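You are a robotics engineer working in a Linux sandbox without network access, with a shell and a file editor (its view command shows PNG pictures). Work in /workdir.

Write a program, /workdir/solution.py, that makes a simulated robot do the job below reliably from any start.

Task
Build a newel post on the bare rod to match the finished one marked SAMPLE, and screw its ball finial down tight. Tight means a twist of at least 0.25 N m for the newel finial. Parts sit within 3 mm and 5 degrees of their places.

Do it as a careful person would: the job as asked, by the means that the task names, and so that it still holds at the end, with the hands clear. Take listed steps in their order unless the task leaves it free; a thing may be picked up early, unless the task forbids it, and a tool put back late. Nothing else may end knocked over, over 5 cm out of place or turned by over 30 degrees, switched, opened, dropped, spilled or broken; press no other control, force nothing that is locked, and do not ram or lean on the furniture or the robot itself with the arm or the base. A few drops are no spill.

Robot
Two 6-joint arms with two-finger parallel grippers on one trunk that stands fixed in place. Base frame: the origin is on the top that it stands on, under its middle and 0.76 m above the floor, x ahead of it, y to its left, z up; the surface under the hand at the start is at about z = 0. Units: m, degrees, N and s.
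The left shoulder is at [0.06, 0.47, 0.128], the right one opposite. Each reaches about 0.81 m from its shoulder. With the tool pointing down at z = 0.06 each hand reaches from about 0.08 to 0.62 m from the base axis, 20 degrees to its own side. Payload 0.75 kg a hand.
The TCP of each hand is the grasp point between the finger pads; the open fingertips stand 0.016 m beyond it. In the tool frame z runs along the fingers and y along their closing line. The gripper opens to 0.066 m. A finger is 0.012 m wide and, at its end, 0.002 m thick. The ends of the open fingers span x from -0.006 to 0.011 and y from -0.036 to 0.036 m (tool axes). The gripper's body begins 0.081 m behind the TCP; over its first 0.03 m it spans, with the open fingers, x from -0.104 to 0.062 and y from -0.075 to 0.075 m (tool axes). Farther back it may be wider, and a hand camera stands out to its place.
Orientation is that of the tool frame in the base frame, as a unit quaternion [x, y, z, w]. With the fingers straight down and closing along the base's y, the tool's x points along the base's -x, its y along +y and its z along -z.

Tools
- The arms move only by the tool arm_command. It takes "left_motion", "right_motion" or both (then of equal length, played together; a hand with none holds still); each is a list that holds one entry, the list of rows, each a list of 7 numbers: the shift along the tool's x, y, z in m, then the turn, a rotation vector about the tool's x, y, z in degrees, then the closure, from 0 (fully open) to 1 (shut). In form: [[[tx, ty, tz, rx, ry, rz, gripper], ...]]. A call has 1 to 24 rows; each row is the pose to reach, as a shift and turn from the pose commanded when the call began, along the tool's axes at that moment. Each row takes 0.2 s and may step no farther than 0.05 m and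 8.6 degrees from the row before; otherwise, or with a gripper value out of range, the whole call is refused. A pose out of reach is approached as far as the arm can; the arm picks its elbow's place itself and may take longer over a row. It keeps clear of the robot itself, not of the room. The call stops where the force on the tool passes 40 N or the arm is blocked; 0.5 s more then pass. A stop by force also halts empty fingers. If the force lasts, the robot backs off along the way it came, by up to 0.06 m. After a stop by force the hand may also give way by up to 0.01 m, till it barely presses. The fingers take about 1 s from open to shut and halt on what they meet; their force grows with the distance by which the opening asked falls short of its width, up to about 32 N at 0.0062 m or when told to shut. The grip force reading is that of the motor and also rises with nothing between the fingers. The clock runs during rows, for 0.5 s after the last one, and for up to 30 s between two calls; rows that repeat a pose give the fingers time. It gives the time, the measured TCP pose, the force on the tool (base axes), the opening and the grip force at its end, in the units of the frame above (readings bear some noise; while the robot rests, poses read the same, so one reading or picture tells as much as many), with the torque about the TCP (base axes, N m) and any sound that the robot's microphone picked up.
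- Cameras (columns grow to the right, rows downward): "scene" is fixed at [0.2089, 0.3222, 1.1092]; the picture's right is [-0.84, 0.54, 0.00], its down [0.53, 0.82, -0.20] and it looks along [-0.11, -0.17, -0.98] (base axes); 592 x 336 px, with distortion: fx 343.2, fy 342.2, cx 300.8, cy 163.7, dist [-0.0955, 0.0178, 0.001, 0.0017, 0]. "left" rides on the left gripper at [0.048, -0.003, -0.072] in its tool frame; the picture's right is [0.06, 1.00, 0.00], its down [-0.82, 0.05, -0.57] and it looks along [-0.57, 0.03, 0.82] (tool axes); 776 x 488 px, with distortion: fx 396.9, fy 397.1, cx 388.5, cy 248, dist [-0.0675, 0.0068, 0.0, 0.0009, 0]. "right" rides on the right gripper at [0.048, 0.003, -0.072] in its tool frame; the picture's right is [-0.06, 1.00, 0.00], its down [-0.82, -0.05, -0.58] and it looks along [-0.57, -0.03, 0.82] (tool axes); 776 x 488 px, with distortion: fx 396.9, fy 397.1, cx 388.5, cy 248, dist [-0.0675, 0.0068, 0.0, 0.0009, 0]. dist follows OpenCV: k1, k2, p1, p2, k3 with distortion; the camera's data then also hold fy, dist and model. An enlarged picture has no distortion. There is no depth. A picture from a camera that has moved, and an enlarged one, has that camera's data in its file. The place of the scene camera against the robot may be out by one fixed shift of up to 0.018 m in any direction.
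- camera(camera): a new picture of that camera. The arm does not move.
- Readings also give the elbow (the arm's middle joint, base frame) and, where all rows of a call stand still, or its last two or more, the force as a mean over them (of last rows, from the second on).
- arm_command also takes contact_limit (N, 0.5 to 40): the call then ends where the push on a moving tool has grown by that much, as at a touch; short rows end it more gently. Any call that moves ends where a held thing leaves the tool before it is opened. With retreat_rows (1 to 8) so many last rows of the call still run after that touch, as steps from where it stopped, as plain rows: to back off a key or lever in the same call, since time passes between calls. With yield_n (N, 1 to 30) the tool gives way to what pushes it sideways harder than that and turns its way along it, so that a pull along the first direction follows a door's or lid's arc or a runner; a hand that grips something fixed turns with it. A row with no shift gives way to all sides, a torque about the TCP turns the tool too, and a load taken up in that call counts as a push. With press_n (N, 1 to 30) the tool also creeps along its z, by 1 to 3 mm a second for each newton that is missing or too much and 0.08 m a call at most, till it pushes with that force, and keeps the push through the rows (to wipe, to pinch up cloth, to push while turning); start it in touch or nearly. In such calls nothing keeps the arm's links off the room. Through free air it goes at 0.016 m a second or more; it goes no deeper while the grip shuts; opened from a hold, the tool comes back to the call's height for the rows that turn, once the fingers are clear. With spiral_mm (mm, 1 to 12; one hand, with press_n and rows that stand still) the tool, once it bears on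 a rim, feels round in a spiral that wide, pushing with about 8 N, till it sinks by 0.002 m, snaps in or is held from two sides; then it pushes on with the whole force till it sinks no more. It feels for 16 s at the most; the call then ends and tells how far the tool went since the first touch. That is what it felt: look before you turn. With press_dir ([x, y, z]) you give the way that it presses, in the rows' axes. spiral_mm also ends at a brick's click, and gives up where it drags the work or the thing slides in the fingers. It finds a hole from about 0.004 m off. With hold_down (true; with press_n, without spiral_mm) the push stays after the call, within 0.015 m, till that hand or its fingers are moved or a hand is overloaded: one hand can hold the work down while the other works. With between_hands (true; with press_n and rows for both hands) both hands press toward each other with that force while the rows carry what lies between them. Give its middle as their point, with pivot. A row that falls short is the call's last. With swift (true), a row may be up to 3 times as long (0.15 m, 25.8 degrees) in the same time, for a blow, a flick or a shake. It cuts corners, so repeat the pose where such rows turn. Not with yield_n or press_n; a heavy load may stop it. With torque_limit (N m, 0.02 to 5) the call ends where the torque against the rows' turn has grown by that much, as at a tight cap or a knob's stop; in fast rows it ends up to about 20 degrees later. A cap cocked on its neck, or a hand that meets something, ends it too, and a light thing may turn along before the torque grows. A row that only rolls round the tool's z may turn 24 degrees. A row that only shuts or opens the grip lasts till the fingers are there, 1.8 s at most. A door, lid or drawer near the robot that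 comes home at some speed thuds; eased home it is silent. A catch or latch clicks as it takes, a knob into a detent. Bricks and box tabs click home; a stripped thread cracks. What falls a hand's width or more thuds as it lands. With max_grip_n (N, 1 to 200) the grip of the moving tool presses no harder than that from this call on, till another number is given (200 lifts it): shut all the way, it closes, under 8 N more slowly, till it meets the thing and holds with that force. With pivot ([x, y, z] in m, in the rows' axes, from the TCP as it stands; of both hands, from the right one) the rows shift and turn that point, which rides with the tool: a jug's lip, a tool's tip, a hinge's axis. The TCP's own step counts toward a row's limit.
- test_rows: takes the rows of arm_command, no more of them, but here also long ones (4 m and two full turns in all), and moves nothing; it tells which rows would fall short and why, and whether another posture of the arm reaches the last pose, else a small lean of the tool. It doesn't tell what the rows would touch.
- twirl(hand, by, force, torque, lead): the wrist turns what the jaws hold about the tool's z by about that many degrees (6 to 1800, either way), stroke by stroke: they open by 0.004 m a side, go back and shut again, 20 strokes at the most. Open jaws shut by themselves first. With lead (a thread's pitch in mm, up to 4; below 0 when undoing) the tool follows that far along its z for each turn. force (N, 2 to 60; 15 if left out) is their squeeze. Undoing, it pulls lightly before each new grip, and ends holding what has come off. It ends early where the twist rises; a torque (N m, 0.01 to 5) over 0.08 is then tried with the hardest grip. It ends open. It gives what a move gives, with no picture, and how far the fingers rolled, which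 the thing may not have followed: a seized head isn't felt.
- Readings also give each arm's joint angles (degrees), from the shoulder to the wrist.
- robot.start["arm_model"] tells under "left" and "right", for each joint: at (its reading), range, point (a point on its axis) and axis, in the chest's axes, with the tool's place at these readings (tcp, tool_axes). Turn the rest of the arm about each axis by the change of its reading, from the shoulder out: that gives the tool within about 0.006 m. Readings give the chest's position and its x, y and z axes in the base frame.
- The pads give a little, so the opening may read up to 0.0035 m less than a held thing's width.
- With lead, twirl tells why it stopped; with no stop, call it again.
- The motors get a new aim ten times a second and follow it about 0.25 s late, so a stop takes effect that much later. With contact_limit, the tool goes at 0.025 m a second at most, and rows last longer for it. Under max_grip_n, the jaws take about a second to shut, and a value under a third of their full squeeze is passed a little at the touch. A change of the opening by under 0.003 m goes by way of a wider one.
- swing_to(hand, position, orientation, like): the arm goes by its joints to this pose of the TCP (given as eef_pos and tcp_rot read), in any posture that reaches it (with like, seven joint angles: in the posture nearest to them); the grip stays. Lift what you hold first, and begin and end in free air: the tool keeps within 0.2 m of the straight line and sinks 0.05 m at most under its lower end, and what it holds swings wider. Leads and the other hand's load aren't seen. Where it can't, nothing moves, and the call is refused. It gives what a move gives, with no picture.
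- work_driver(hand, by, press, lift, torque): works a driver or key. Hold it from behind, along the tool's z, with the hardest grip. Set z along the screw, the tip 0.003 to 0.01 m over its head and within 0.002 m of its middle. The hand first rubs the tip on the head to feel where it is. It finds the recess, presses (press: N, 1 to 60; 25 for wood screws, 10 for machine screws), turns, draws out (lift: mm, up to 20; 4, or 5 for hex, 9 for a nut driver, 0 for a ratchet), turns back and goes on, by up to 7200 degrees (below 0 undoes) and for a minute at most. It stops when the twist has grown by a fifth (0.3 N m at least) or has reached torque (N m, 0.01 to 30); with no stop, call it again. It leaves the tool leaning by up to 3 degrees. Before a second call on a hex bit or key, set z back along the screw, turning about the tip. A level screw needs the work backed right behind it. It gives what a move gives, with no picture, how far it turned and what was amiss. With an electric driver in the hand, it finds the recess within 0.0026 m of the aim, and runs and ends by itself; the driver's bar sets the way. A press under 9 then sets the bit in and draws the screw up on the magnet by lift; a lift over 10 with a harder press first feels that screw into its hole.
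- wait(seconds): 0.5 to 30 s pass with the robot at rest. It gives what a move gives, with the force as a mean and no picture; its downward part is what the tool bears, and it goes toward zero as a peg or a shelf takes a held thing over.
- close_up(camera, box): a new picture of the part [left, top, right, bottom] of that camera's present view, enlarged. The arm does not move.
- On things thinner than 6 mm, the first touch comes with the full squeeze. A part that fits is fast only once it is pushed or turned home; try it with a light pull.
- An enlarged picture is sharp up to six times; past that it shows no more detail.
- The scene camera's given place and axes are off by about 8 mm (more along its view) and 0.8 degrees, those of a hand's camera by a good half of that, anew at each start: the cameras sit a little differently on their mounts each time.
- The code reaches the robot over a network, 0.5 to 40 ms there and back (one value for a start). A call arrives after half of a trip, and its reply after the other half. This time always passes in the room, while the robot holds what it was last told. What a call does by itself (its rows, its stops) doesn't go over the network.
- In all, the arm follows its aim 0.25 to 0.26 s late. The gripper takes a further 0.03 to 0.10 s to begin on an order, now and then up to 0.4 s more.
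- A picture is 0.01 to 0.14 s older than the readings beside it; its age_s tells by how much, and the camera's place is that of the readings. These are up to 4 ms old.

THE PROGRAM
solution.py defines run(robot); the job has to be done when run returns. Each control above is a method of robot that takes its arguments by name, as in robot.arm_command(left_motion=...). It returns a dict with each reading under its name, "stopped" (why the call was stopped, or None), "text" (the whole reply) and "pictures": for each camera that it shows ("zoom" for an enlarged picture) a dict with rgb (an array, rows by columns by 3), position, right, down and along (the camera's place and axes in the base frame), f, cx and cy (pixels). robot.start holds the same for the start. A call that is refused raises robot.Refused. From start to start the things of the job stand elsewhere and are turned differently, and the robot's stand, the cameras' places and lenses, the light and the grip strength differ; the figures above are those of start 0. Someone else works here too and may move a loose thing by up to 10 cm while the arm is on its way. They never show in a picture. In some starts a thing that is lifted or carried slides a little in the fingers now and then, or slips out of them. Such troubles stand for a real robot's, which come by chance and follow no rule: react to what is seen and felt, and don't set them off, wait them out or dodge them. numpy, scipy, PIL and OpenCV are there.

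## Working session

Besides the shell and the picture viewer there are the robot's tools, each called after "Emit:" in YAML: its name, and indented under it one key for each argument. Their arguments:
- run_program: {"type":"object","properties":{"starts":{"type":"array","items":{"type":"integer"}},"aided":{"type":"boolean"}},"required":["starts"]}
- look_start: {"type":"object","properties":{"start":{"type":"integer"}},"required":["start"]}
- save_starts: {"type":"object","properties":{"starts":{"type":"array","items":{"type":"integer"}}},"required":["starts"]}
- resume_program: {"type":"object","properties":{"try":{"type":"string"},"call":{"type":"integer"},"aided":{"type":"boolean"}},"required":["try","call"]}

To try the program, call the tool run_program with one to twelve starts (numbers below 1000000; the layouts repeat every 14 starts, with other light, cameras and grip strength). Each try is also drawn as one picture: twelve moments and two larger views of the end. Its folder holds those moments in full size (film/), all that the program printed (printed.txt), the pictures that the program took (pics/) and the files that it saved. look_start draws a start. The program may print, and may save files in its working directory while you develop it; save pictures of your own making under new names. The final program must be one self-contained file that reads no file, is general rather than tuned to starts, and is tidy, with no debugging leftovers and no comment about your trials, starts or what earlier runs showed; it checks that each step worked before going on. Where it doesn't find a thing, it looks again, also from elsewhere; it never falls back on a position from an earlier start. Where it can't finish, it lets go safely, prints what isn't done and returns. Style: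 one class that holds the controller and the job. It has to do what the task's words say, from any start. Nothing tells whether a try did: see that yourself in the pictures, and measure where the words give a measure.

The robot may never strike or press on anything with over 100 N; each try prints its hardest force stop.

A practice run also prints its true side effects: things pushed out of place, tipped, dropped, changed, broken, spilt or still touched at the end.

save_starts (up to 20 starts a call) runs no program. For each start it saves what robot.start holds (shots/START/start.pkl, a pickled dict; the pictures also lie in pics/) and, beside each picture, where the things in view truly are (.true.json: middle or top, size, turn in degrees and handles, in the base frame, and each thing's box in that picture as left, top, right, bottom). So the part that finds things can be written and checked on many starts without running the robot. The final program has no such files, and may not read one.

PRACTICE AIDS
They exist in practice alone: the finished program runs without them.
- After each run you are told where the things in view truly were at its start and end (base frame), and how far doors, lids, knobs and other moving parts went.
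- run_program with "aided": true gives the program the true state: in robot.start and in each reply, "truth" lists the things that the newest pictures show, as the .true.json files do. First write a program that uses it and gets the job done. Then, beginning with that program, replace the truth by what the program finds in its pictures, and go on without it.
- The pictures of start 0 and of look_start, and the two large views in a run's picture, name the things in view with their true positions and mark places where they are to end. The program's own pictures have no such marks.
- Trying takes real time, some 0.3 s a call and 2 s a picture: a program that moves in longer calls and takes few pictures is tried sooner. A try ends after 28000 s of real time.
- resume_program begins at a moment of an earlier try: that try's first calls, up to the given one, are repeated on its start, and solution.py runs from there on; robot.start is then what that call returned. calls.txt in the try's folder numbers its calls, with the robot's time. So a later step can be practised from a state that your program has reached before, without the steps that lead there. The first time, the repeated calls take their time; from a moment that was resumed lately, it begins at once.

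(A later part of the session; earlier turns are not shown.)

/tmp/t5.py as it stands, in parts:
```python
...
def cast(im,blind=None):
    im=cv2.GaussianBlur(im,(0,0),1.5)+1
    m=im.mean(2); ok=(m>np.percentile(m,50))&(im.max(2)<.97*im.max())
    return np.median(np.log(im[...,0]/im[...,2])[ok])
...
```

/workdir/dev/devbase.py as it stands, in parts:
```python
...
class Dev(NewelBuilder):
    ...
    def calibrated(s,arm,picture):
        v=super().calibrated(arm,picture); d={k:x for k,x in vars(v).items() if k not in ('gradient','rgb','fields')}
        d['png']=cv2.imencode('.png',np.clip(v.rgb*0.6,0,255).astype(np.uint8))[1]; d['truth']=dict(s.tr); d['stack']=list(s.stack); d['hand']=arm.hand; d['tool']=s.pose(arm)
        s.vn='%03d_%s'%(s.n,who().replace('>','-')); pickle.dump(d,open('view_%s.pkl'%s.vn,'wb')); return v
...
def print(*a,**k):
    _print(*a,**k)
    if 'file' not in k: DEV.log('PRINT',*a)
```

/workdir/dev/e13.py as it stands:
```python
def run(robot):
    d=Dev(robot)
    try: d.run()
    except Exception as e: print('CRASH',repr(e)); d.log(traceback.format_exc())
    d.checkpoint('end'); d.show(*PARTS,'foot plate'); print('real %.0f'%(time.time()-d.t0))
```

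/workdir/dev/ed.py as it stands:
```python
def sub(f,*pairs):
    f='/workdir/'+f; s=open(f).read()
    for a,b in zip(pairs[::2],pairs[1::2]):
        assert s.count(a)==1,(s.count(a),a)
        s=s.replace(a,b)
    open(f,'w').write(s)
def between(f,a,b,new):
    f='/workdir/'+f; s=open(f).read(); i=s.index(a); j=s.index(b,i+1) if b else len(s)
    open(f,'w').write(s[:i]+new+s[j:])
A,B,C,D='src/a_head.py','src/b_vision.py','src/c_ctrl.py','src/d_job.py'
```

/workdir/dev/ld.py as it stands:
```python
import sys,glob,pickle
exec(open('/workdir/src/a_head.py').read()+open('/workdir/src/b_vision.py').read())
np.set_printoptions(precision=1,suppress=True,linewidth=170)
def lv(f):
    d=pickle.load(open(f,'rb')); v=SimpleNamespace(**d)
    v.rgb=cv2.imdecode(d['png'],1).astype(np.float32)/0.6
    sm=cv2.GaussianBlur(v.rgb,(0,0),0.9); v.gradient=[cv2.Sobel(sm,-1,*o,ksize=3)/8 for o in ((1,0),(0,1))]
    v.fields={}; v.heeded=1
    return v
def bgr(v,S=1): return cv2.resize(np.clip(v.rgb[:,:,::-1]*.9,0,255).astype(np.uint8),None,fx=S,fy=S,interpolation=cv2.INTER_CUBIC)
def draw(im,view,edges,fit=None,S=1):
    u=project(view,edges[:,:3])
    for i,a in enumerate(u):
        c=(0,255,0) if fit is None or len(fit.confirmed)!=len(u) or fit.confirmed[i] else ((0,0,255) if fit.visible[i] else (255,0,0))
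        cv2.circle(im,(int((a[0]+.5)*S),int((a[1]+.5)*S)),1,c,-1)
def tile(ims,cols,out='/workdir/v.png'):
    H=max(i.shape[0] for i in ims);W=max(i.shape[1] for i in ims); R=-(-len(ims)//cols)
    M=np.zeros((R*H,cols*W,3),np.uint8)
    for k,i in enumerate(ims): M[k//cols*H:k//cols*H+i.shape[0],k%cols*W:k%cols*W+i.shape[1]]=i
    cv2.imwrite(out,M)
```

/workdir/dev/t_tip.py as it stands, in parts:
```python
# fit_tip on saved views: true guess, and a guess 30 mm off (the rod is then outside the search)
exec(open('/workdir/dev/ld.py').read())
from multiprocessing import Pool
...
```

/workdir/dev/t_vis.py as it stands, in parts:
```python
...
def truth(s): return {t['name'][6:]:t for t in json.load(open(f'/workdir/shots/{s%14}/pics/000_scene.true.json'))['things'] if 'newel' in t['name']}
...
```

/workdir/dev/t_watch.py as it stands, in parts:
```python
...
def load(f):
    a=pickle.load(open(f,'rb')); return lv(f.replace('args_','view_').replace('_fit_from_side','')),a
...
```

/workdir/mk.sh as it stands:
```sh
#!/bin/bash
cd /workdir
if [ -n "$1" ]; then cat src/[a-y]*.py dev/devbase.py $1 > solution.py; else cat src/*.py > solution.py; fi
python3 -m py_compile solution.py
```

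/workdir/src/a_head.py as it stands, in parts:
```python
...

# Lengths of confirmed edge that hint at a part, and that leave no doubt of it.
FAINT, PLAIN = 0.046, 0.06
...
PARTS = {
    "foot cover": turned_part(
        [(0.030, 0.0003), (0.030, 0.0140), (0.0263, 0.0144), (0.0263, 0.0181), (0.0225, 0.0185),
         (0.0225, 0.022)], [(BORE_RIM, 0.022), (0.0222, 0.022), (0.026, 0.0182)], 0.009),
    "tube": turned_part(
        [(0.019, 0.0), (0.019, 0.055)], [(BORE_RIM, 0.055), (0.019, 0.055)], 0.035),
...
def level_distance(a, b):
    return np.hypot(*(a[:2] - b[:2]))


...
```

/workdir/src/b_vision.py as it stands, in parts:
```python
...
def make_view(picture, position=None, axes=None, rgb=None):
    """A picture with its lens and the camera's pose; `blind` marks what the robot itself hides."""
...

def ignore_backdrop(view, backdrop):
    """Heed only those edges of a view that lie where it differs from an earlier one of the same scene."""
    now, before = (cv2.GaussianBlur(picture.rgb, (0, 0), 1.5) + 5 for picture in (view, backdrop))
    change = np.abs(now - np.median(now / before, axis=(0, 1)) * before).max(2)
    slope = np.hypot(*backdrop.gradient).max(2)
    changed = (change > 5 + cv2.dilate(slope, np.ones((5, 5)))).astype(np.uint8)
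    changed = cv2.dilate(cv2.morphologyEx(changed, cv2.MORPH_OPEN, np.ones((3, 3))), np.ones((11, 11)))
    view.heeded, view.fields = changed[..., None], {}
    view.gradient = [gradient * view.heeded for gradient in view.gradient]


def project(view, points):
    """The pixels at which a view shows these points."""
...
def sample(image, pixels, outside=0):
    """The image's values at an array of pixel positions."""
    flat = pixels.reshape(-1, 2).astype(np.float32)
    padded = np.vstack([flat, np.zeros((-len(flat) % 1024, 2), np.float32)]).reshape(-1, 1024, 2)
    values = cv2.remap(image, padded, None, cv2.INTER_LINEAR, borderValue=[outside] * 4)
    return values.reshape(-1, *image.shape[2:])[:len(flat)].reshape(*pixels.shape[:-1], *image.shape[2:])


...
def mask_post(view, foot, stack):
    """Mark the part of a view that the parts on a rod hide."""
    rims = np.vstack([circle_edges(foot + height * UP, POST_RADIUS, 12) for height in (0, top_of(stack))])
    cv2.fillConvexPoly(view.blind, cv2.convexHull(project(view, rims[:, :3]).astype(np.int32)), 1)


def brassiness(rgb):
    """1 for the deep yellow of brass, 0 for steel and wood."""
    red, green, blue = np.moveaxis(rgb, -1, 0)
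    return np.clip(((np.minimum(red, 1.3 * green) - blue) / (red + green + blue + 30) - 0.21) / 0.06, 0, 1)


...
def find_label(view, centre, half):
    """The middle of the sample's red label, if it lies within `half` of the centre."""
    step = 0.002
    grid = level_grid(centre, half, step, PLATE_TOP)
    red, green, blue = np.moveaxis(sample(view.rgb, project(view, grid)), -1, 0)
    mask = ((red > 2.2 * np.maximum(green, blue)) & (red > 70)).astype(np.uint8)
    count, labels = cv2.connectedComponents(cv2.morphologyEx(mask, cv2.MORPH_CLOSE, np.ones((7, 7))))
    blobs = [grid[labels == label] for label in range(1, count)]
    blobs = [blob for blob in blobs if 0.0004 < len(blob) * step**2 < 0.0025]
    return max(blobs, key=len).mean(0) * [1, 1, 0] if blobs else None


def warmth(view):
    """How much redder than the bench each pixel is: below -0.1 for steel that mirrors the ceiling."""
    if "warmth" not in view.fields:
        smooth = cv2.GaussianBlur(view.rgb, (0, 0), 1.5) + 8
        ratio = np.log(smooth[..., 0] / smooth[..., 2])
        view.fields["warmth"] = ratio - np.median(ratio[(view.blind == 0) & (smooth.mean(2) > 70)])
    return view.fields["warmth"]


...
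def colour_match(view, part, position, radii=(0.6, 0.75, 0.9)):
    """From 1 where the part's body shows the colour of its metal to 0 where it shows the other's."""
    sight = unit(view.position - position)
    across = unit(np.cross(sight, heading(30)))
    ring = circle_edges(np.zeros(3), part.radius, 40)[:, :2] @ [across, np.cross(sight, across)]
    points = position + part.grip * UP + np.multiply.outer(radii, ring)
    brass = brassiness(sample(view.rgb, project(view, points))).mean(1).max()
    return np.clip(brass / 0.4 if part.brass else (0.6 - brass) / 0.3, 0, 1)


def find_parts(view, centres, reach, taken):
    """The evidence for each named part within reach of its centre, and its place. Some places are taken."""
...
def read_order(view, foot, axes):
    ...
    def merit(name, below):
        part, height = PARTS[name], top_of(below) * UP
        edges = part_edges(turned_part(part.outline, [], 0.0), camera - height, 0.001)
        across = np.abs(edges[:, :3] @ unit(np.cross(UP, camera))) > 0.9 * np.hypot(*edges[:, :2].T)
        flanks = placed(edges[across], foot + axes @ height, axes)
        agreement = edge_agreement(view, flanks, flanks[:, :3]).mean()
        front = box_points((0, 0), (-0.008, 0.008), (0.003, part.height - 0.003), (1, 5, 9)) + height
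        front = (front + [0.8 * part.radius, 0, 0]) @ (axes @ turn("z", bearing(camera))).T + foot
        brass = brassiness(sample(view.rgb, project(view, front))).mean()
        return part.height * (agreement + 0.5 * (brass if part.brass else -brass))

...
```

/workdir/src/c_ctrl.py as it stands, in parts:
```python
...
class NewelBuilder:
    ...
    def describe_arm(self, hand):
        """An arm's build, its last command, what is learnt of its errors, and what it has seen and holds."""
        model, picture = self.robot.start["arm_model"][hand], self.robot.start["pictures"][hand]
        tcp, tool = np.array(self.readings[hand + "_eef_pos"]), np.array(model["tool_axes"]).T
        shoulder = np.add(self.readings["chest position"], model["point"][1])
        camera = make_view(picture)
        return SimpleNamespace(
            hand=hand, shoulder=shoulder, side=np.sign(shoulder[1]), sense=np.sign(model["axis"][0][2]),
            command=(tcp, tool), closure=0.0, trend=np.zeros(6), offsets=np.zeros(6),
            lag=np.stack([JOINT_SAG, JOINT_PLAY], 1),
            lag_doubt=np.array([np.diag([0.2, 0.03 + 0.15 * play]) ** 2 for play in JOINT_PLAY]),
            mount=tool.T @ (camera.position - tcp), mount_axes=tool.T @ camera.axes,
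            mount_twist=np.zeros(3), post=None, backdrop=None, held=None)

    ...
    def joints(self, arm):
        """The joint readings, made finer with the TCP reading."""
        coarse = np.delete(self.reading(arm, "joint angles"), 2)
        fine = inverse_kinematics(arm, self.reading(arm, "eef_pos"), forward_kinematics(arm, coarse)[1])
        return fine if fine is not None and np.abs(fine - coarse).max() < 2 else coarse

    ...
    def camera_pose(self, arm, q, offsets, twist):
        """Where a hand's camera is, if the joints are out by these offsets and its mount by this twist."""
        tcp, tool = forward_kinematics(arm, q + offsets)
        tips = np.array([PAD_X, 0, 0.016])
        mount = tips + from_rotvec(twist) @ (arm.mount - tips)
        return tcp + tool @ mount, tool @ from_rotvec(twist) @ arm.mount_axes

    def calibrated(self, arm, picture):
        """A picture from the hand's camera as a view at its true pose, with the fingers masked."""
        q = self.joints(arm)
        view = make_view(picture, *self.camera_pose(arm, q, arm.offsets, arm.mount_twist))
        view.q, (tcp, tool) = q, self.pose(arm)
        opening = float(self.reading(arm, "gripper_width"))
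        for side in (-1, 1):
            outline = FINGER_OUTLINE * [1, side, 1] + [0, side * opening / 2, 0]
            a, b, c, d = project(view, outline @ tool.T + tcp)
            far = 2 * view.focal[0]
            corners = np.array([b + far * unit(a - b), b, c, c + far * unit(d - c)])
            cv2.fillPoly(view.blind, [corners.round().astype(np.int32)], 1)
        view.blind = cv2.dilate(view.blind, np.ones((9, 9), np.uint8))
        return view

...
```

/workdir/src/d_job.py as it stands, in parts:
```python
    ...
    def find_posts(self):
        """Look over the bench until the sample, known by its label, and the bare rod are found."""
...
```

```bash
cd /workdir && python3 - <<'E'
exec(open('/workdir/dev/ed.py').read())
sub(A,'''# Lengths of confirmed edge''','''# The shares of red, green and blue in the bench's colour, for a camera without a cast.
BENCH_TINT = np.array([1.12, 1.02, 0.86])

# Lengths of confirmed edge''')
sub(B,'''def ignore_backdrop(view, backdrop):''','''def colour_gains(view):
    """The gains that take a camera's colour cast out, from a view that shows mostly the bench."""
    pixels = view.rgb[::4, ::4].reshape(-1, 3) + 1
    light = pixels.mean(1)
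    unclipped = pixels.max(1) < 0.97 * pixels.max()
    lit = pixels[unclipped & (light >= np.median(light[unclipped]))]
    return np.float32(BENCH_TINT / np.median(lit / lit.mean(1, keepdims=True), axis=0))


def true_colours(view, gains):
    """A view's picture without its camera's colour cast. What dazzles the camera stays white."""
    return np.minimum(view.rgb * gains, view.rgb.max() * gains.min())


def ignore_backdrop(view, backdrop):''',
'''np.moveaxis(sample(view.rgb, project(view, grid)), -1, 0)''','''np.moveaxis(sample(view.colours, project(view, grid)), -1, 0)''',
'''smooth = cv2.GaussianBlur(view.rgb, (0, 0), 1.5) + 8''','''smooth = cv2.GaussianBlur(view.colours, (0, 0), 1.5) + 8''',
'''brassiness(sample(view.rgb, project(view, points)))''','''brassiness(sample(view.colours, project(view, points)))''',
'''brassiness(sample(view.rgb, project(view, front)))''','''brassiness(sample(view.colours, project(view, front)))''')
sub(C,'''mount_twist=np.zeros(3), post=None''','''mount_twist=np.zeros(3), gains=None, post=None''',
'''        """A picture from the hand's camera as a view at its true pose, with the fingers masked."""
        q = self.joints(arm)
        view = make_view(picture, *self.camera_pose(arm, q, arm.offsets, arm.mount_twist))
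''','''        """A picture from the hand's camera as a view at its true pose, with the fingers masked.

        The camera's first view, which is of the bench from above, sets its white balance.
        """
        q = self.joints(arm)
        view = make_view(picture, *self.camera_pose(arm, q, arm.offsets, arm.mount_twist))
        arm.gains = colour_gains(view) if arm.gains is None else arm.gains
        view.colours = true_colours(view, arm.gains)
''')
E
sed -i "s/if k not in ('gradient','rgb','fields')}/if k not in ('gradient','rgb','fields','colours')}; d['gains']=arm.gains/" dev/devbase.py
python3 - <<'E'
s=open('/workdir/dev/ld.py').read()
s=s.replace("    v.fields={}; v.heeded=1\n","    v.fields={}; v.heeded=1; v.colours=true_colours(v,d.get('gains',np.ones(3,np.float32)))\n")
open('/workdir/dev/ld.py','w').write(s)
E
ls dev/*.py | tr '\n' ' '; grep -l "find_parts" dev/*.py /tmp/*.py
```

```text
dev/devbase.py dev/dry.py dev/e1.py dev/e10.py dev/e11.py dev/e12.py dev/e13.py dev/e14.py dev/e15.py dev/e16.py dev/e2.py dev/e3.py dev/e4.py dev/e5.py dev/e6.py dev/e7.py dev/e8.py dev/e9.py dev/ed.py dev/ends.py dev/errm.py dev/fin.py dev/final_029.py dev/final_033.py dev/final_037.py dev/fing.py dev/geo.py dev/kin.py dev/lag.py dev/lag2.py dev/lag3.py dev/ld.py dev/mont.py dev/sol_024.py dev/sol_025.py dev/sol_026.py dev/sol_027.py dev/sol_028.py dev/st.py dev/t_cal.py dev/t_ev.py dev/t_false.py dev/t_find.py dev/t_fing.py dev/t_hand.py dev/t_loc.py dev/t_mc.py dev/t_ov.py dev/t_pick.py dev/t_post.py dev/t_post2.py dev/t_prof.py dev/t_samp.py dev/t_side.py dev/t_side2.py dev/t_surv.py dev/t_surv2.py dev/t_tip.py dev/t_view.py dev/t_vis.py dev/t_watch.py dev/vis0.py dev/dry.py
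dev/final_029.py
dev/final_033.py
dev/final_037.py
dev/sol_024.py
dev/sol_025.py
dev/sol_026.py
dev/sol_027.py
dev/sol_028.py
dev/t_find.py
dev/t_surv.py
/tmp/full.py
/tmp/new_b.py
```

Emit:
save_starts:
  starts: [1020,1021,1022,1023,1024,1025,1026,1027,1028,1029,1030,1031,1032,1033,1034,1035,1036,1037,1038,1039]

```text
shots/1020: start.pkl, pics/000_scene.true.json, pics/000_right.true.json, pics/000_left.true.json
shots/1021: start.pkl, pics/000_scene.true.json, pics/000_right.true.json, pics/000_left.true.json
shots/1022: start.pkl, pics/000_scene.true.json, pics/000_right.true.json, pics/000_left.true.json
shots/1023: start.pkl, pics/000_scene.true.json, pics/000_right.true.json, pics/000_left.true.json
shots/1024: start.pkl, pics/000_scene.true.json, pics/000_right.true.json, pics/000_left.true.json
shots/1025: start.pkl, pics/000_scene.true.json, pics/000_right.true.json, pics/000_left.true.json
shots/1026: start.pkl, pics/000_scene.true.json, pics/000_right.true.json, pics/000_left.true.json
shots/1027: start.pkl, pics/000_scene.true.json, pics/000_right.true.json, pics/000_left.true.json
shots/1028: start.pkl, pics/000_scene.true.json, pics/000_right.true.json, pics/000_left.true.json
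shots/1029: start.pkl, pics/000_scene.true.json, pics/000_right.true.json, pics/000_left.true.json
shots/1030: start.pkl, pics/000_scene.true.json, pics/000_right.true.json, pics/000_left.true.json
shots/1031: start.pkl, pics/000_scene.true.json, pics/000_right.true.json, pics/000_left.true.json
shots/1032: start.pkl, pics/000_scene.true.json, pics/000_right.true.json, pics/000_left.true.json
shots/1033: start.pkl, 
shots/1034: start.pkl, pics/000_scene.true.json, pics/000_right.true.json, pics/000_left.true.json
shots/1035: start.pkl, pics/000_scene.true.json, pics/000_right.true.json, pics/000_left.true.json
shots/1036: start.pkl, pics/000_scene.true.json, pics/000_right.true.json, pics/000_left.true.json
shots/1037: start.pkl, pics/000_scene.true.json, pics/000_right.true.json, pics/000_left.true.json
shots/1038: start.pkl, pics/000_scene.true.json, pics/000_right.true.json, pics/000_left.true.json
shots/1039: start.pkl, pics/000_scene.true.json, pics/000_right.true.json, pics/000_left.true.json
```

Emit:
save_starts:
  starts: [1040,1041,1042,1043,1044,1045,1046,1047,1048,1049,1050,1051,1052,1053,1054,1055,1056,1057,1058,1059]

```text
shots/1040: start.pkl, pics/000_scene.true.json, pics/000_right.true.json, pics/000_left.true.json
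shots/1041: start.pkl, pics/000_scene.true.json, pics/000_right.true.json, pics/000_left.true.json
shots/1042: start.pkl, pics/000_scene.true.json, pics/000_right.true.json, pics/000_left.true.json
shots/1043: start.pkl, pics/000_scene.true.json, pics/000_right.true.json, pics/000_left.true.json
shots/1044: start.pkl, 
shots/1045: start.pkl, pics/000_scene.true.json, pics/000_right.true.json, pics/000_left.true.json
shots/1046: start.pkl, pics/000_scene.true.json, pics/000_right.true.json, pics/000_left.true.json
shots/1047: start.pkl, 
shots/1048: start.pkl, pics/000_scene.true.json, pics/000_right.true.json, pics/000_left.true.json
shots/1049: start.pkl, pics/000_scene.true.json, pics/000_right.true.json, pics/000_left.true.json
shots/1050: start.pkl, pics/000_scene.true.json, pics/000_right.true.json, pics/000_left.true.json
shots/1051: start.pkl, pics/000_scene.true.json, pics/000_right.true.json, pics/000_left.true.json
shots/1052: start.pkl, pics/000_scene.true.json, pics/000_right.true.json, pics/000_left.true.json
shots/1053: start.pkl, pics/000_scene.true.json, pics/000_right.true.json, pics/000_left.true.json
shots/1054: start.pkl, pics/000_scene.true.json, pics/000_right.true.json, pics/000_left.true.json
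shots/1055: start.pkl, pics/000_scene.true.json, pics/000_right.true.json, pics/000_left.true.json
shots/1056: start.pkl, pics/000_scene.true.json, pics/000_right.true.json, pics/000_left.true.json
shots/1057: start.pkl, pics/000_scene.true.json, pics/000_right.true.json, pics/000_left.true.json
shots/1058: start.pkl, pics/000_scene.true.json, pics/000_right.true.json, pics/000_left.true.json
shots/1059: start.pkl, pics/000_scene.true.json, pics/000_right.true.json, pics/000_left.true.json
```

Emit:
save_starts:
  starts: [1060,1061,1062,1063,1064,1065,1066,1067,1068,1069,1070,1071,1072,1073,1074,1075,1076,1077,1078,1079]

```text
shots/1060: start.pkl, pics/000_scene.true.json, pics/000_right.true.json, pics/000_left.true.json
shots/1061: start.pkl, pics/000_scene.true.json, pics/000_right.true.json, pics/000_left.true.json
shots/1062: start.pkl, pics/000_scene.true.json, pics/000_right.true.json, pics/000_left.true.json
shots/1063: start.pkl, pics/000_scene.true.json, pics/000_right.true.json, pics/000_left.true.json
shots/1064: start.pkl, pics/000_scene.true.json, pics/000_right.true.json, pics/000_left.true.json
shots/1065: start.pkl, pics/000_scene.true.json, pics/000_right.true.json, pics/000_left.true.json
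shots/1066: start.pkl, pics/000_scene.true.json, pics/000_right.true.json, pics/000_left.true.json
shots/1067: start.pkl, 
shots/1068: start.pkl, pics/000_scene.true.json, pics/000_right.true.json, pics/000_left.true.json
shots/1069: start.pkl, pics/000_scene.true.json, pics/000_right.true.json, pics/000_left.true.json
shots/1070: start.pkl, 
shots/1071: start.pkl, pics/000_scene.true.json, pics/000_right.true.json, pics/000_left.true.json
shots/1072: start.pkl, pics/000_scene.true.json, pics/000_right.true.json, pics/000_left.true.json
shots/1073: start.pkl, pics/000_scene.true.json, pics/000_right.true.json, pics/000_left.true.json
shots/1074: start.pkl, pics/000_scene.true.json, pics/000_right.true.json, pics/000_left.true.json
shots/1075: start.pkl, pics/000_scene.true.json, pics/000_right.true.json, pics/000_left.true.json
shots/1076: start.pkl, pics/000_scene.true.json, pics/000_right.true.json, pics/000_left.true.json
shots/1077: start.pkl, pics/000_scene.true.json, pics/000_right.true.json, pics/000_left.true.json
shots/1078: start.pkl, pics/000_scene.true.json, pics/000_right.true.json, pics/000_left.true.json
shots/1079: start.pkl, pics/000_scene.true.json, pics/000_right.true.json, pics/000_left.true.json
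```

Emit:
save_starts:
  starts: [1080,1081,1082,1083,1084,1085,1086,1087,1088,1089,1090,1091,1092,1093,1094,1095,1096,1097,1098,1099]

```text
shots/1080: start.pkl, pics/000_scene.true.json, pics/000_right.true.json, pics/000_left.true.json
shots/1081: start.pkl, 
shots/1082: start.pkl, pics/000_scene.true.json, pics/000_right.true.json, pics/000_left.true.json
shots/1083: start.pkl, pics/000_scene.true.json, pics/000_right.true.json, pics/000_left.true.json
shots/1084: start.pkl, pics/000_scene.true.json, pics/000_right.true.json, pics/000_left.true.json
shots/1085: start.pkl, pics/000_scene.true.json, pics/000_right.true.json, pics/000_left.true.json
shots/1086: start.pkl, 
shots/1087: start.pkl, pics/000_scene.true.json, pics/000_right.true.json, pics/000_left.true.json
shots/1088: start.pkl, pics/000_scene.true.json, pics/000_right.true.json, pics/000_left.true.json
shots/1089: start.pkl, pics/000_scene.true.json, pics/000_right.true.json, pics/000_left.true.json
shots/1090: start.pkl, pics/000_scene.true.json, pics/000_right.true.json, pics/000_left.true.json
shots/1091: start.pkl, pics/000_scene.true.json, pics/000_right.true.json, pics/000_left.true.json
shots/1092: start.pkl, pics/000_scene.true.json, pics/000_right.true.json, pics/000_left.true.json
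shots/1093: start.pkl, pics/000_scene.true.json, pics/000_right.true.json, pics/000_left.true.json
shots/1094: start.pkl, 
shots/1095: start.pkl, pics/000_scene.true.json, pics/000_right.true.json, pics/000_left.true.json
shots/1096: start.pkl, pics/000_scene.true.json, pics/000_right.true.json, pics/000_left.true.json
shots/1097: start.pkl, pics/000_scene.true.json, pics/000_right.true.json, pics/000_left.true.json
shots/1098: start.pkl, pics/000_scene.true.json, pics/000_right.true.json, pics/000_left.true.json
shots/1099: start.pkl, pics/000_scene.true.json, pics/000_right.true.json, pics/000_left.true.json
```

Emit:
save_starts:
  starts: [1100,1101,1102,1103,1104,1105,1106,1107,1108,1109,1110,1111,1112,1113,1114,1115,1116,1117,1118,1119]

```text
shots/1100: start.pkl, pics/000_scene.true.json, pics/000_right.true.json, pics/000_left.true.json
shots/1101: start.pkl, 
shots/1102: start.pkl, pics/000_scene.true.json, pics/000_right.true.json, pics/000_left.true.json
shots/1103: start.pkl, pics/000_scene.true.json, pics/000_right.true.json, pics/000_left.true.json
shots/1104: start.pkl, pics/000_scene.true.json, pics/000_right.true.json, pics/000_left.true.json
shots/1105: start.pkl, pics/000_scene.true.json, pics/000_right.true.json, pics/000_left.true.json
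shots/1106: start.pkl, pics/000_scene.true.json, pics/000_right.true.json, pics/000_left.true.json
shots/1107: start.pkl, pics/000_scene.true.json, pics/000_right.true.json, pics/000_left.true.json
shots/1108: start.pkl, pics/000_scene.true.json, pics/000_right.true.json, pics/000_left.true.json
shots/1109: start.pkl, pics/000_scene.true.json, pics/000_right.true.json, pics/000_left.true.json
shots/1110: start.pkl, pics/000_scene.true.json, pics/000_right.true.json, pics/000_left.true.json
shots/1111: start.pkl, pics/000_scene.true.json, pics/000_right.true.json, pics/000_left.true.json
shots/1112: start.pkl, pics/000_scene.true.json, pics/000_right.true.json, pics/000_left.true.json
shots/1113: start.pkl, 
shots/1114: start.pkl, pics/000_scene.true.json, pics/000_right.true.json, pics/000_left.true.json
shots/1115: start.pkl, pics/000_scene.true.json, pics/000_right.true.json, pics/000_left.true.json
shots/1116: start.pkl, pics/000_scene.true.json, pics/000_right.true.json, pics/000_left.true.json
shots/1117: start.pkl, pics/000_scene.true.json, pics/000_right.true.json, pics/000_left.true.json
shots/1118: start.pkl, pics/000_scene.true.json, pics/000_right.true.json, pics/000_left.true.json
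shots/1119: start.pkl, 
```

Emit:
save_starts:
  starts: [1120,1121,1122,1123,1124,1125,1126,1127,1128,1129,1130,1131,1132,1133,1134,1135,1136,1137,1138,1139]

```text
shots/1120: start.pkl, pics/000_scene.true.json, pics/000_right.true.json, pics/000_left.true.json
shots/1121: start.pkl, pics/000_scene.true.json, pics/000_right.true.json, pics/000_left.true.json
shots/1122: start.pkl, pics/000_scene.true.json, pics/000_right.true.json, pics/000_left.true.json
shots/1123: start.pkl, pics/000_scene.true.json, pics/000_right.true.json, pics/000_left.true.json
shots/1124: start.pkl, pics/000_scene.true.json, pics/000_right.true.json, pics/000_left.true.json
shots/1125: start.pkl, pics/000_scene.true.json, pics/000_right.true.json, pics/000_left.true.json
shots/1126: start.pkl, pics/000_scene.true.json, pics/000_right.true.json, pics/000_left.true.json
shots/1127: start.pkl, pics/000_scene.true.json, pics/000_right.true.json, pics/000_left.true.json
shots/1128: start.pkl, 
shots/1129: start.pkl, pics/000_scene.true.json, pics/000_right.true.json, pics/000_left.true.json
shots/1130: start.pkl, pics/000_scene.true.json, pics/000_right.true.json, pics/000_left.true.json
shots/1131: start.pkl, pics/000_scene.true.json, pics/000_right.true.json, pics/000_left.true.json
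shots/1132: start.pkl, pics/000_scene.true.json, pics/000_right.true.json, pics/000_left.true.json
shots/1133: start.pkl, pics/000_scene.true.json, pics/000_right.true.json, pics/000_left.true.json
shots/1134: start.pkl, pics/000_scene.true.json, pics/000_right.true.json, pics/000_left.true.json
shots/1135: start.pkl, pics/000_scene.true.json, pics/000_right.true.json, pics/000_left.true.json
shots/1136: start.pkl, pics/000_scene.true.json, pics/000_right.true.json, pics/000_left.true.json
shots/1137: start.pkl, pics/000_scene.true.json, pics/000_right.true.json, pics/000_left.true.json
shots/1138: start.pkl, pics/000_scene.true.json, pics/000_right.true.json, pics/000_left.true.json
shots/1139: start.pkl, pics/000_scene.true.json, pics/000_right.true.json, pics/000_left.true.json
```

Emit:
save_starts:
  starts: [1140,1141,1142,1143,1144,1145,1146,1147,1148,1149,1150,1151,1152,1153,1154,1155,1156,1157,1158,1159]

```text
shots/1140: start.pkl, pics/000_scene.true.json, pics/000_right.true.json, pics/000_left.true.json
shots/1141: start.pkl, pics/000_scene.true.json, pics/000_right.true.json, pics/000_left.true.json
shots/1142: start.pkl, pics/000_scene.true.json, pics/000_right.true.json, pics/000_left.true.json
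shots/1143: start.pkl, 
shots/1144: start.pkl, pics/000_scene.true.json, pics/000_right.true.json, pics/000_left.true.json
shots/1145: start.pkl, pics/000_scene.true.json, pics/000_right.true.json, pics/000_left.true.json
shots/1146: start.pkl, pics/000_scene.true.json, pics/000_right.true.json, pics/000_left.true.json
shots/1147: start.pkl, pics/000_scene.true.json, pics/000_right.true.json, pics/000_left.true.json
shots/1148: start.pkl, pics/000_scene.true.json, pics/000_right.true.json, pics/000_left.true.json
shots/1149: start.pkl, pics/000_scene.true.json, pics/000_right.true.json, pics/000_left.true.json
shots/1150: start.pkl, pics/000_scene.true.json, pics/000_right.true.json, pics/000_left.true.json
shots/1151: start.pkl, pics/000_scene.true.json, pics/000_right.true.json, pics/000_left.true.json
shots/1152: start.pkl, pics/000_scene.true.json, pics/000_right.true.json, pics/000_left.true.json
shots/1153: start.pkl, pics/000_scene.true.json, pics/000_right.true.json, pics/000_left.true.json
shots/1154: start.pkl, pics/000_scene.true.json, pics/000_right.true.json, pics/000_left.true.json
shots/1155: start.pkl, pics/000_scene.true.json, pics/000_right.true.json, pics/000_left.true.json
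shots/1156: start.pkl, pics/000_scene.true.json, pics/000_right.true.json, pics/000_left.true.json
shots/1157: start.pkl, pics/000_scene.true.json, pics/000_right.true.json, pics/000_left.true.json
shots/1158: start.pkl, pics/000_scene.true.json, pics/000_right.true.json, pics/000_left.true.json
shots/1159: start.pkl, pics/000_scene.true.json, pics/000_right.true.json, pics/000_left.true.json
```

```bash
cd /workdir && ls shots/1005 shots/1005/pics shots/1004/pics | tr '\n' ' '; cat > /tmp/t7.py <<'E'
exec(open('/workdir/dev/ld.py').read())
import os,re
def meas(im):
    im=im.astype(np.float32)+1; m=im.mean(2); ok=(m>np.percentile(m,50))&(im.max(2)<250)
    g=m*140/np.percentile(im,70)
    lap=np.abs(g-cv2.GaussianBlur(g,(0,0),1.0)); 
    s1=np.hypot(cv2.Sobel(g,-1,1,0),cv2.Sobel(g,-1,0,1)); g2=cv2.GaussianBlur(g,(0,0),2); s2=np.hypot(cv2.Sobel(g2,-1,1,0),cv2.Sobel(g2,-1,0,1))
    top=s2>np.percentile(s2,98)
    fing=lap[300:400,60:120]
    return [np.median(np.log(im[...,0]/im[...,2])[ok]),np.median(np.log(im[...,1]/np.sqrt(im[...,0]*im[...,2]))[ok]),np.percentile(im,70),np.percentile(s1[top],90)/np.percentile(s2[top],90),np.median(fing),np.percentile(im,10)/np.percentile(im,70)]
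seen={}
for d in sorted(glob.glob('/workdir/runs/0*_start*/pics')):
    s=int(re.findall(r'(\d+)/pics',d)[0])
    if s in seen or not os.path.exists(d+'/000_left.png'): continue
    seen[s]=sum((meas(cv2.imread(f'{d}/000_{c}.png')[:,:,::-1]) for c in ('left','right')),[])
old=len(seen)
for f in sorted(glob.glob('/workdir/shots/1???/start.pkl')):
    st=pickle.load(open(f,'rb')); seen[int(f.split('/')[3])]=sum((meas(np.asarray(st['pictures'][c]['rgb'])) for c in ('left','right')),[])
A=np.array(list(seen.values())); K=np.array(list(seen)); pickle.dump(seen,open('/workdir/dev/cams.pkl','wb'))
np.set_printoptions(precision=2)
for j in range(12):
    n='LR'[j//6]+' '+['r/b','g','p70','sharp','grain','black'][j%6]; o=np.argsort(A[:,j])
    print(n,'run so far',np.percentile(A[:old,j],[0,100]),'all',np.percentile(A[:,j],[0,2,50,98,100]),'low',K[o[:4]],'high',K[o[-4:]])
E
python3 /tmp/t7.py
```

```text
shots/1004/pics: 000_left.json 000_left.png 000_left.true.json 000_right.json 000_right.png 000_right.true.json 000_scene.json 000_scene.png 000_scene.true.json  shots/1005: pics start.pkl  shots/1005/pics: 000_left.json 000_left.png 000_right.json 000_right.png 000_scene.json 000_scene.png L r/b run so far [-0.15  0.39] all [-0.15  0.02  0.2   0.35  0.54] low [ 412  207 1105  218] high [1077    7 1076 1130]
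L g run so far [-0.    0.06] all [-0.06 -0.    0.02  0.05  0.06] low [1081 1130 1076 1109] high [ 208  242  301 1028]
L p70 run so far [103. 196.] all [103.   107.64 136.   175.68 196.  ] low [ 407 1052 1154 1080] high [1153 1076 1117  213]
L sharp run so far [1.93 2.98] all [1.88 1.94 2.46 2.98 3.12] low [1124 1059 1107  110] high [1073 1050 1149 1115]
L grain run so far [0.37 0.84] all [0.36 0.37 0.52 0.74 0.84] low [1112 1148    3 1137] high [1005  407    1  302]
L black run so far [0.13 0.21] all [0.13 0.14 0.17 0.2  0.21] low [ 101  407 1001  403] high [1021 1122 1058  412]
R r/b run so far [0.05 0.56] all [0.05 0.14 0.28 0.42 0.56] low [ 214 1033 1013  237] high [1159 1101  202  409]
R g run so far [-0.01  0.09] all [-0.02 -0.    0.03  0.06  0.09] low [1095 1014 1000  202] high [1033 1037  301  214]
R p70 run so far [ 89. 168.] all [ 83.    92.32 121.   161.68 174.  ] low [1060 1061  224  220] high [ 240  244  110 1058]
R sharp run so far [1.72 2.81] all [1.72 1.78 2.28 2.76 2.81] low [ 307 1140   24 1102] high [1076 1145 1150  229]
R grain run so far [0.41 0.81] all [0.4  0.43 0.56 0.73 0.81] low [1011  240 1042    3] high [1044  224 1006  407]
R black run so far [0.14 0.21] all [0.14 0.15 0.18 0.21 0.21] low [ 407  220 1006 1060] high [240   8 409 215]
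```

```bash
cd /workdir && nproc && cat > dev/t_cast.py <<'E'
exec(open('/workdir/dev/ld.py').read())
import re,collections
from multiprocessing import Pool
cv2.setNumThreads(1)
def recast(v,c,gain=1.0):
    white=v.rgb.max(); rgb=v.rgb.copy(); sat=rgb.min(2)>.97*white
    rgb=np.minimum(rgb*np.float32(np.exp([c/2,0,-c/2])*gain),white); rgb[sat]=white
    return make_view(dict(rgb=rgb*255/white,f=v.focal[0],fy=v.focal[1],cx=v.centre[0],cy=v.centre[1],dist=v.dist),v.position,v.axes)
def one(a):
    d,c,wb=a
    first=lv(sorted(glob.glob(d+'/view_0*find_posts.pkl'))[0]); v0=lv(sorted(glob.glob(d+'/view_0*survey*.pkl'))[0])
    if first.hand!='left': return []
    v=recast(v0,c); v.blind=v0.blind.copy()
    v.colours=true_colours(v,colour_gains(recast(first,c)) if wb else np.ones(3,np.float32))
    T={n:np.array(v0.truth[n]['centre']) for n in PARTS if n in v0.truth}
    mask_post(v,np.array(v0.truth['foot plate']['centre'])*[1,1,0],[])
    mid=np.mean(list(T.values()),0)
    r=find_parts(v,dict.fromkeys(PARTS,mid),.2,[])
    return [(n,'miss' if n not in r else 'false' if level_distance(r[n][1],T[n])>.02 else 'faint' if r[n][0]<PLAIN else 'ok') for n in T]
ds=sorted(glob.glob('/workdir/runs/03[56]_start*'))
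with Pool(4) as P:
    for c,wb in ((0,0),(0,1),(-.45,0),(-.45,1),(.45,0),(.45,1)):
        C=collections.Counter(x for r in P.map(one,[(d,c,wb) for d in ds]) for x in r)
        print(c,wb,'ok',sum(n for k,n in C.items() if k[1]=='ok'),{k:n for k,n in C.items() if k[1]!='ok'},flush=True)
E
time python3 dev/t_cast.py
```

```text
2
0 0 ok 150 {('collar', 'miss'): 8, ('finial', 'faint'): 2, ('finial', 'miss'): 5, ('neck ring', 'faint'): 2, ('neck ring', 'miss'): 1}
0 1 ok 150 {('collar', 'miss'): 8, ('finial', 'faint'): 2, ('finial', 'miss'): 5, ('neck ring', 'faint'): 2, ('neck ring', 'miss'): 1}
-0.45 0 ok 95 {('collar', 'miss'): 23, ('urn', 'miss'): 11, ('neck ring', 'miss'): 13, ('finial', 'miss'): 7, ('tube', 'miss'): 9, ('finial', 'faint'): 4, ('bead', 'miss'): 3, ('neck ring', 'faint'): 1, ('bead', 'faint'): 1, ('collar', 'faint'): 1}
-0.45 1 ok 152 {('collar', 'miss'): 8, ('finial', 'faint'): 1, ('finial', 'miss'): 4, ('neck ring', 'faint'): 2, ('neck ring', 'miss'): 1}
0.45 0 ok 149 {('collar', 'miss'): 8, ('finial', 'faint'): 2, ('finial', 'miss'): 5, ('neck ring', 'faint'): 3, ('neck ring', 'miss'): 1}
0.45 1 ok 149 {('collar', 'miss'): 8, ('finial', 'faint'): 2, ('finial', 'miss'): 5, ('neck ring', 'faint'): 3, ('neck ring', 'miss'): 1}
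real	5m2.375s
user	8m6.619s
sys	1m32.851s
```

```bash
cd /workdir && ./mk.sh dev/e13.py
```

```text
(no output)
```

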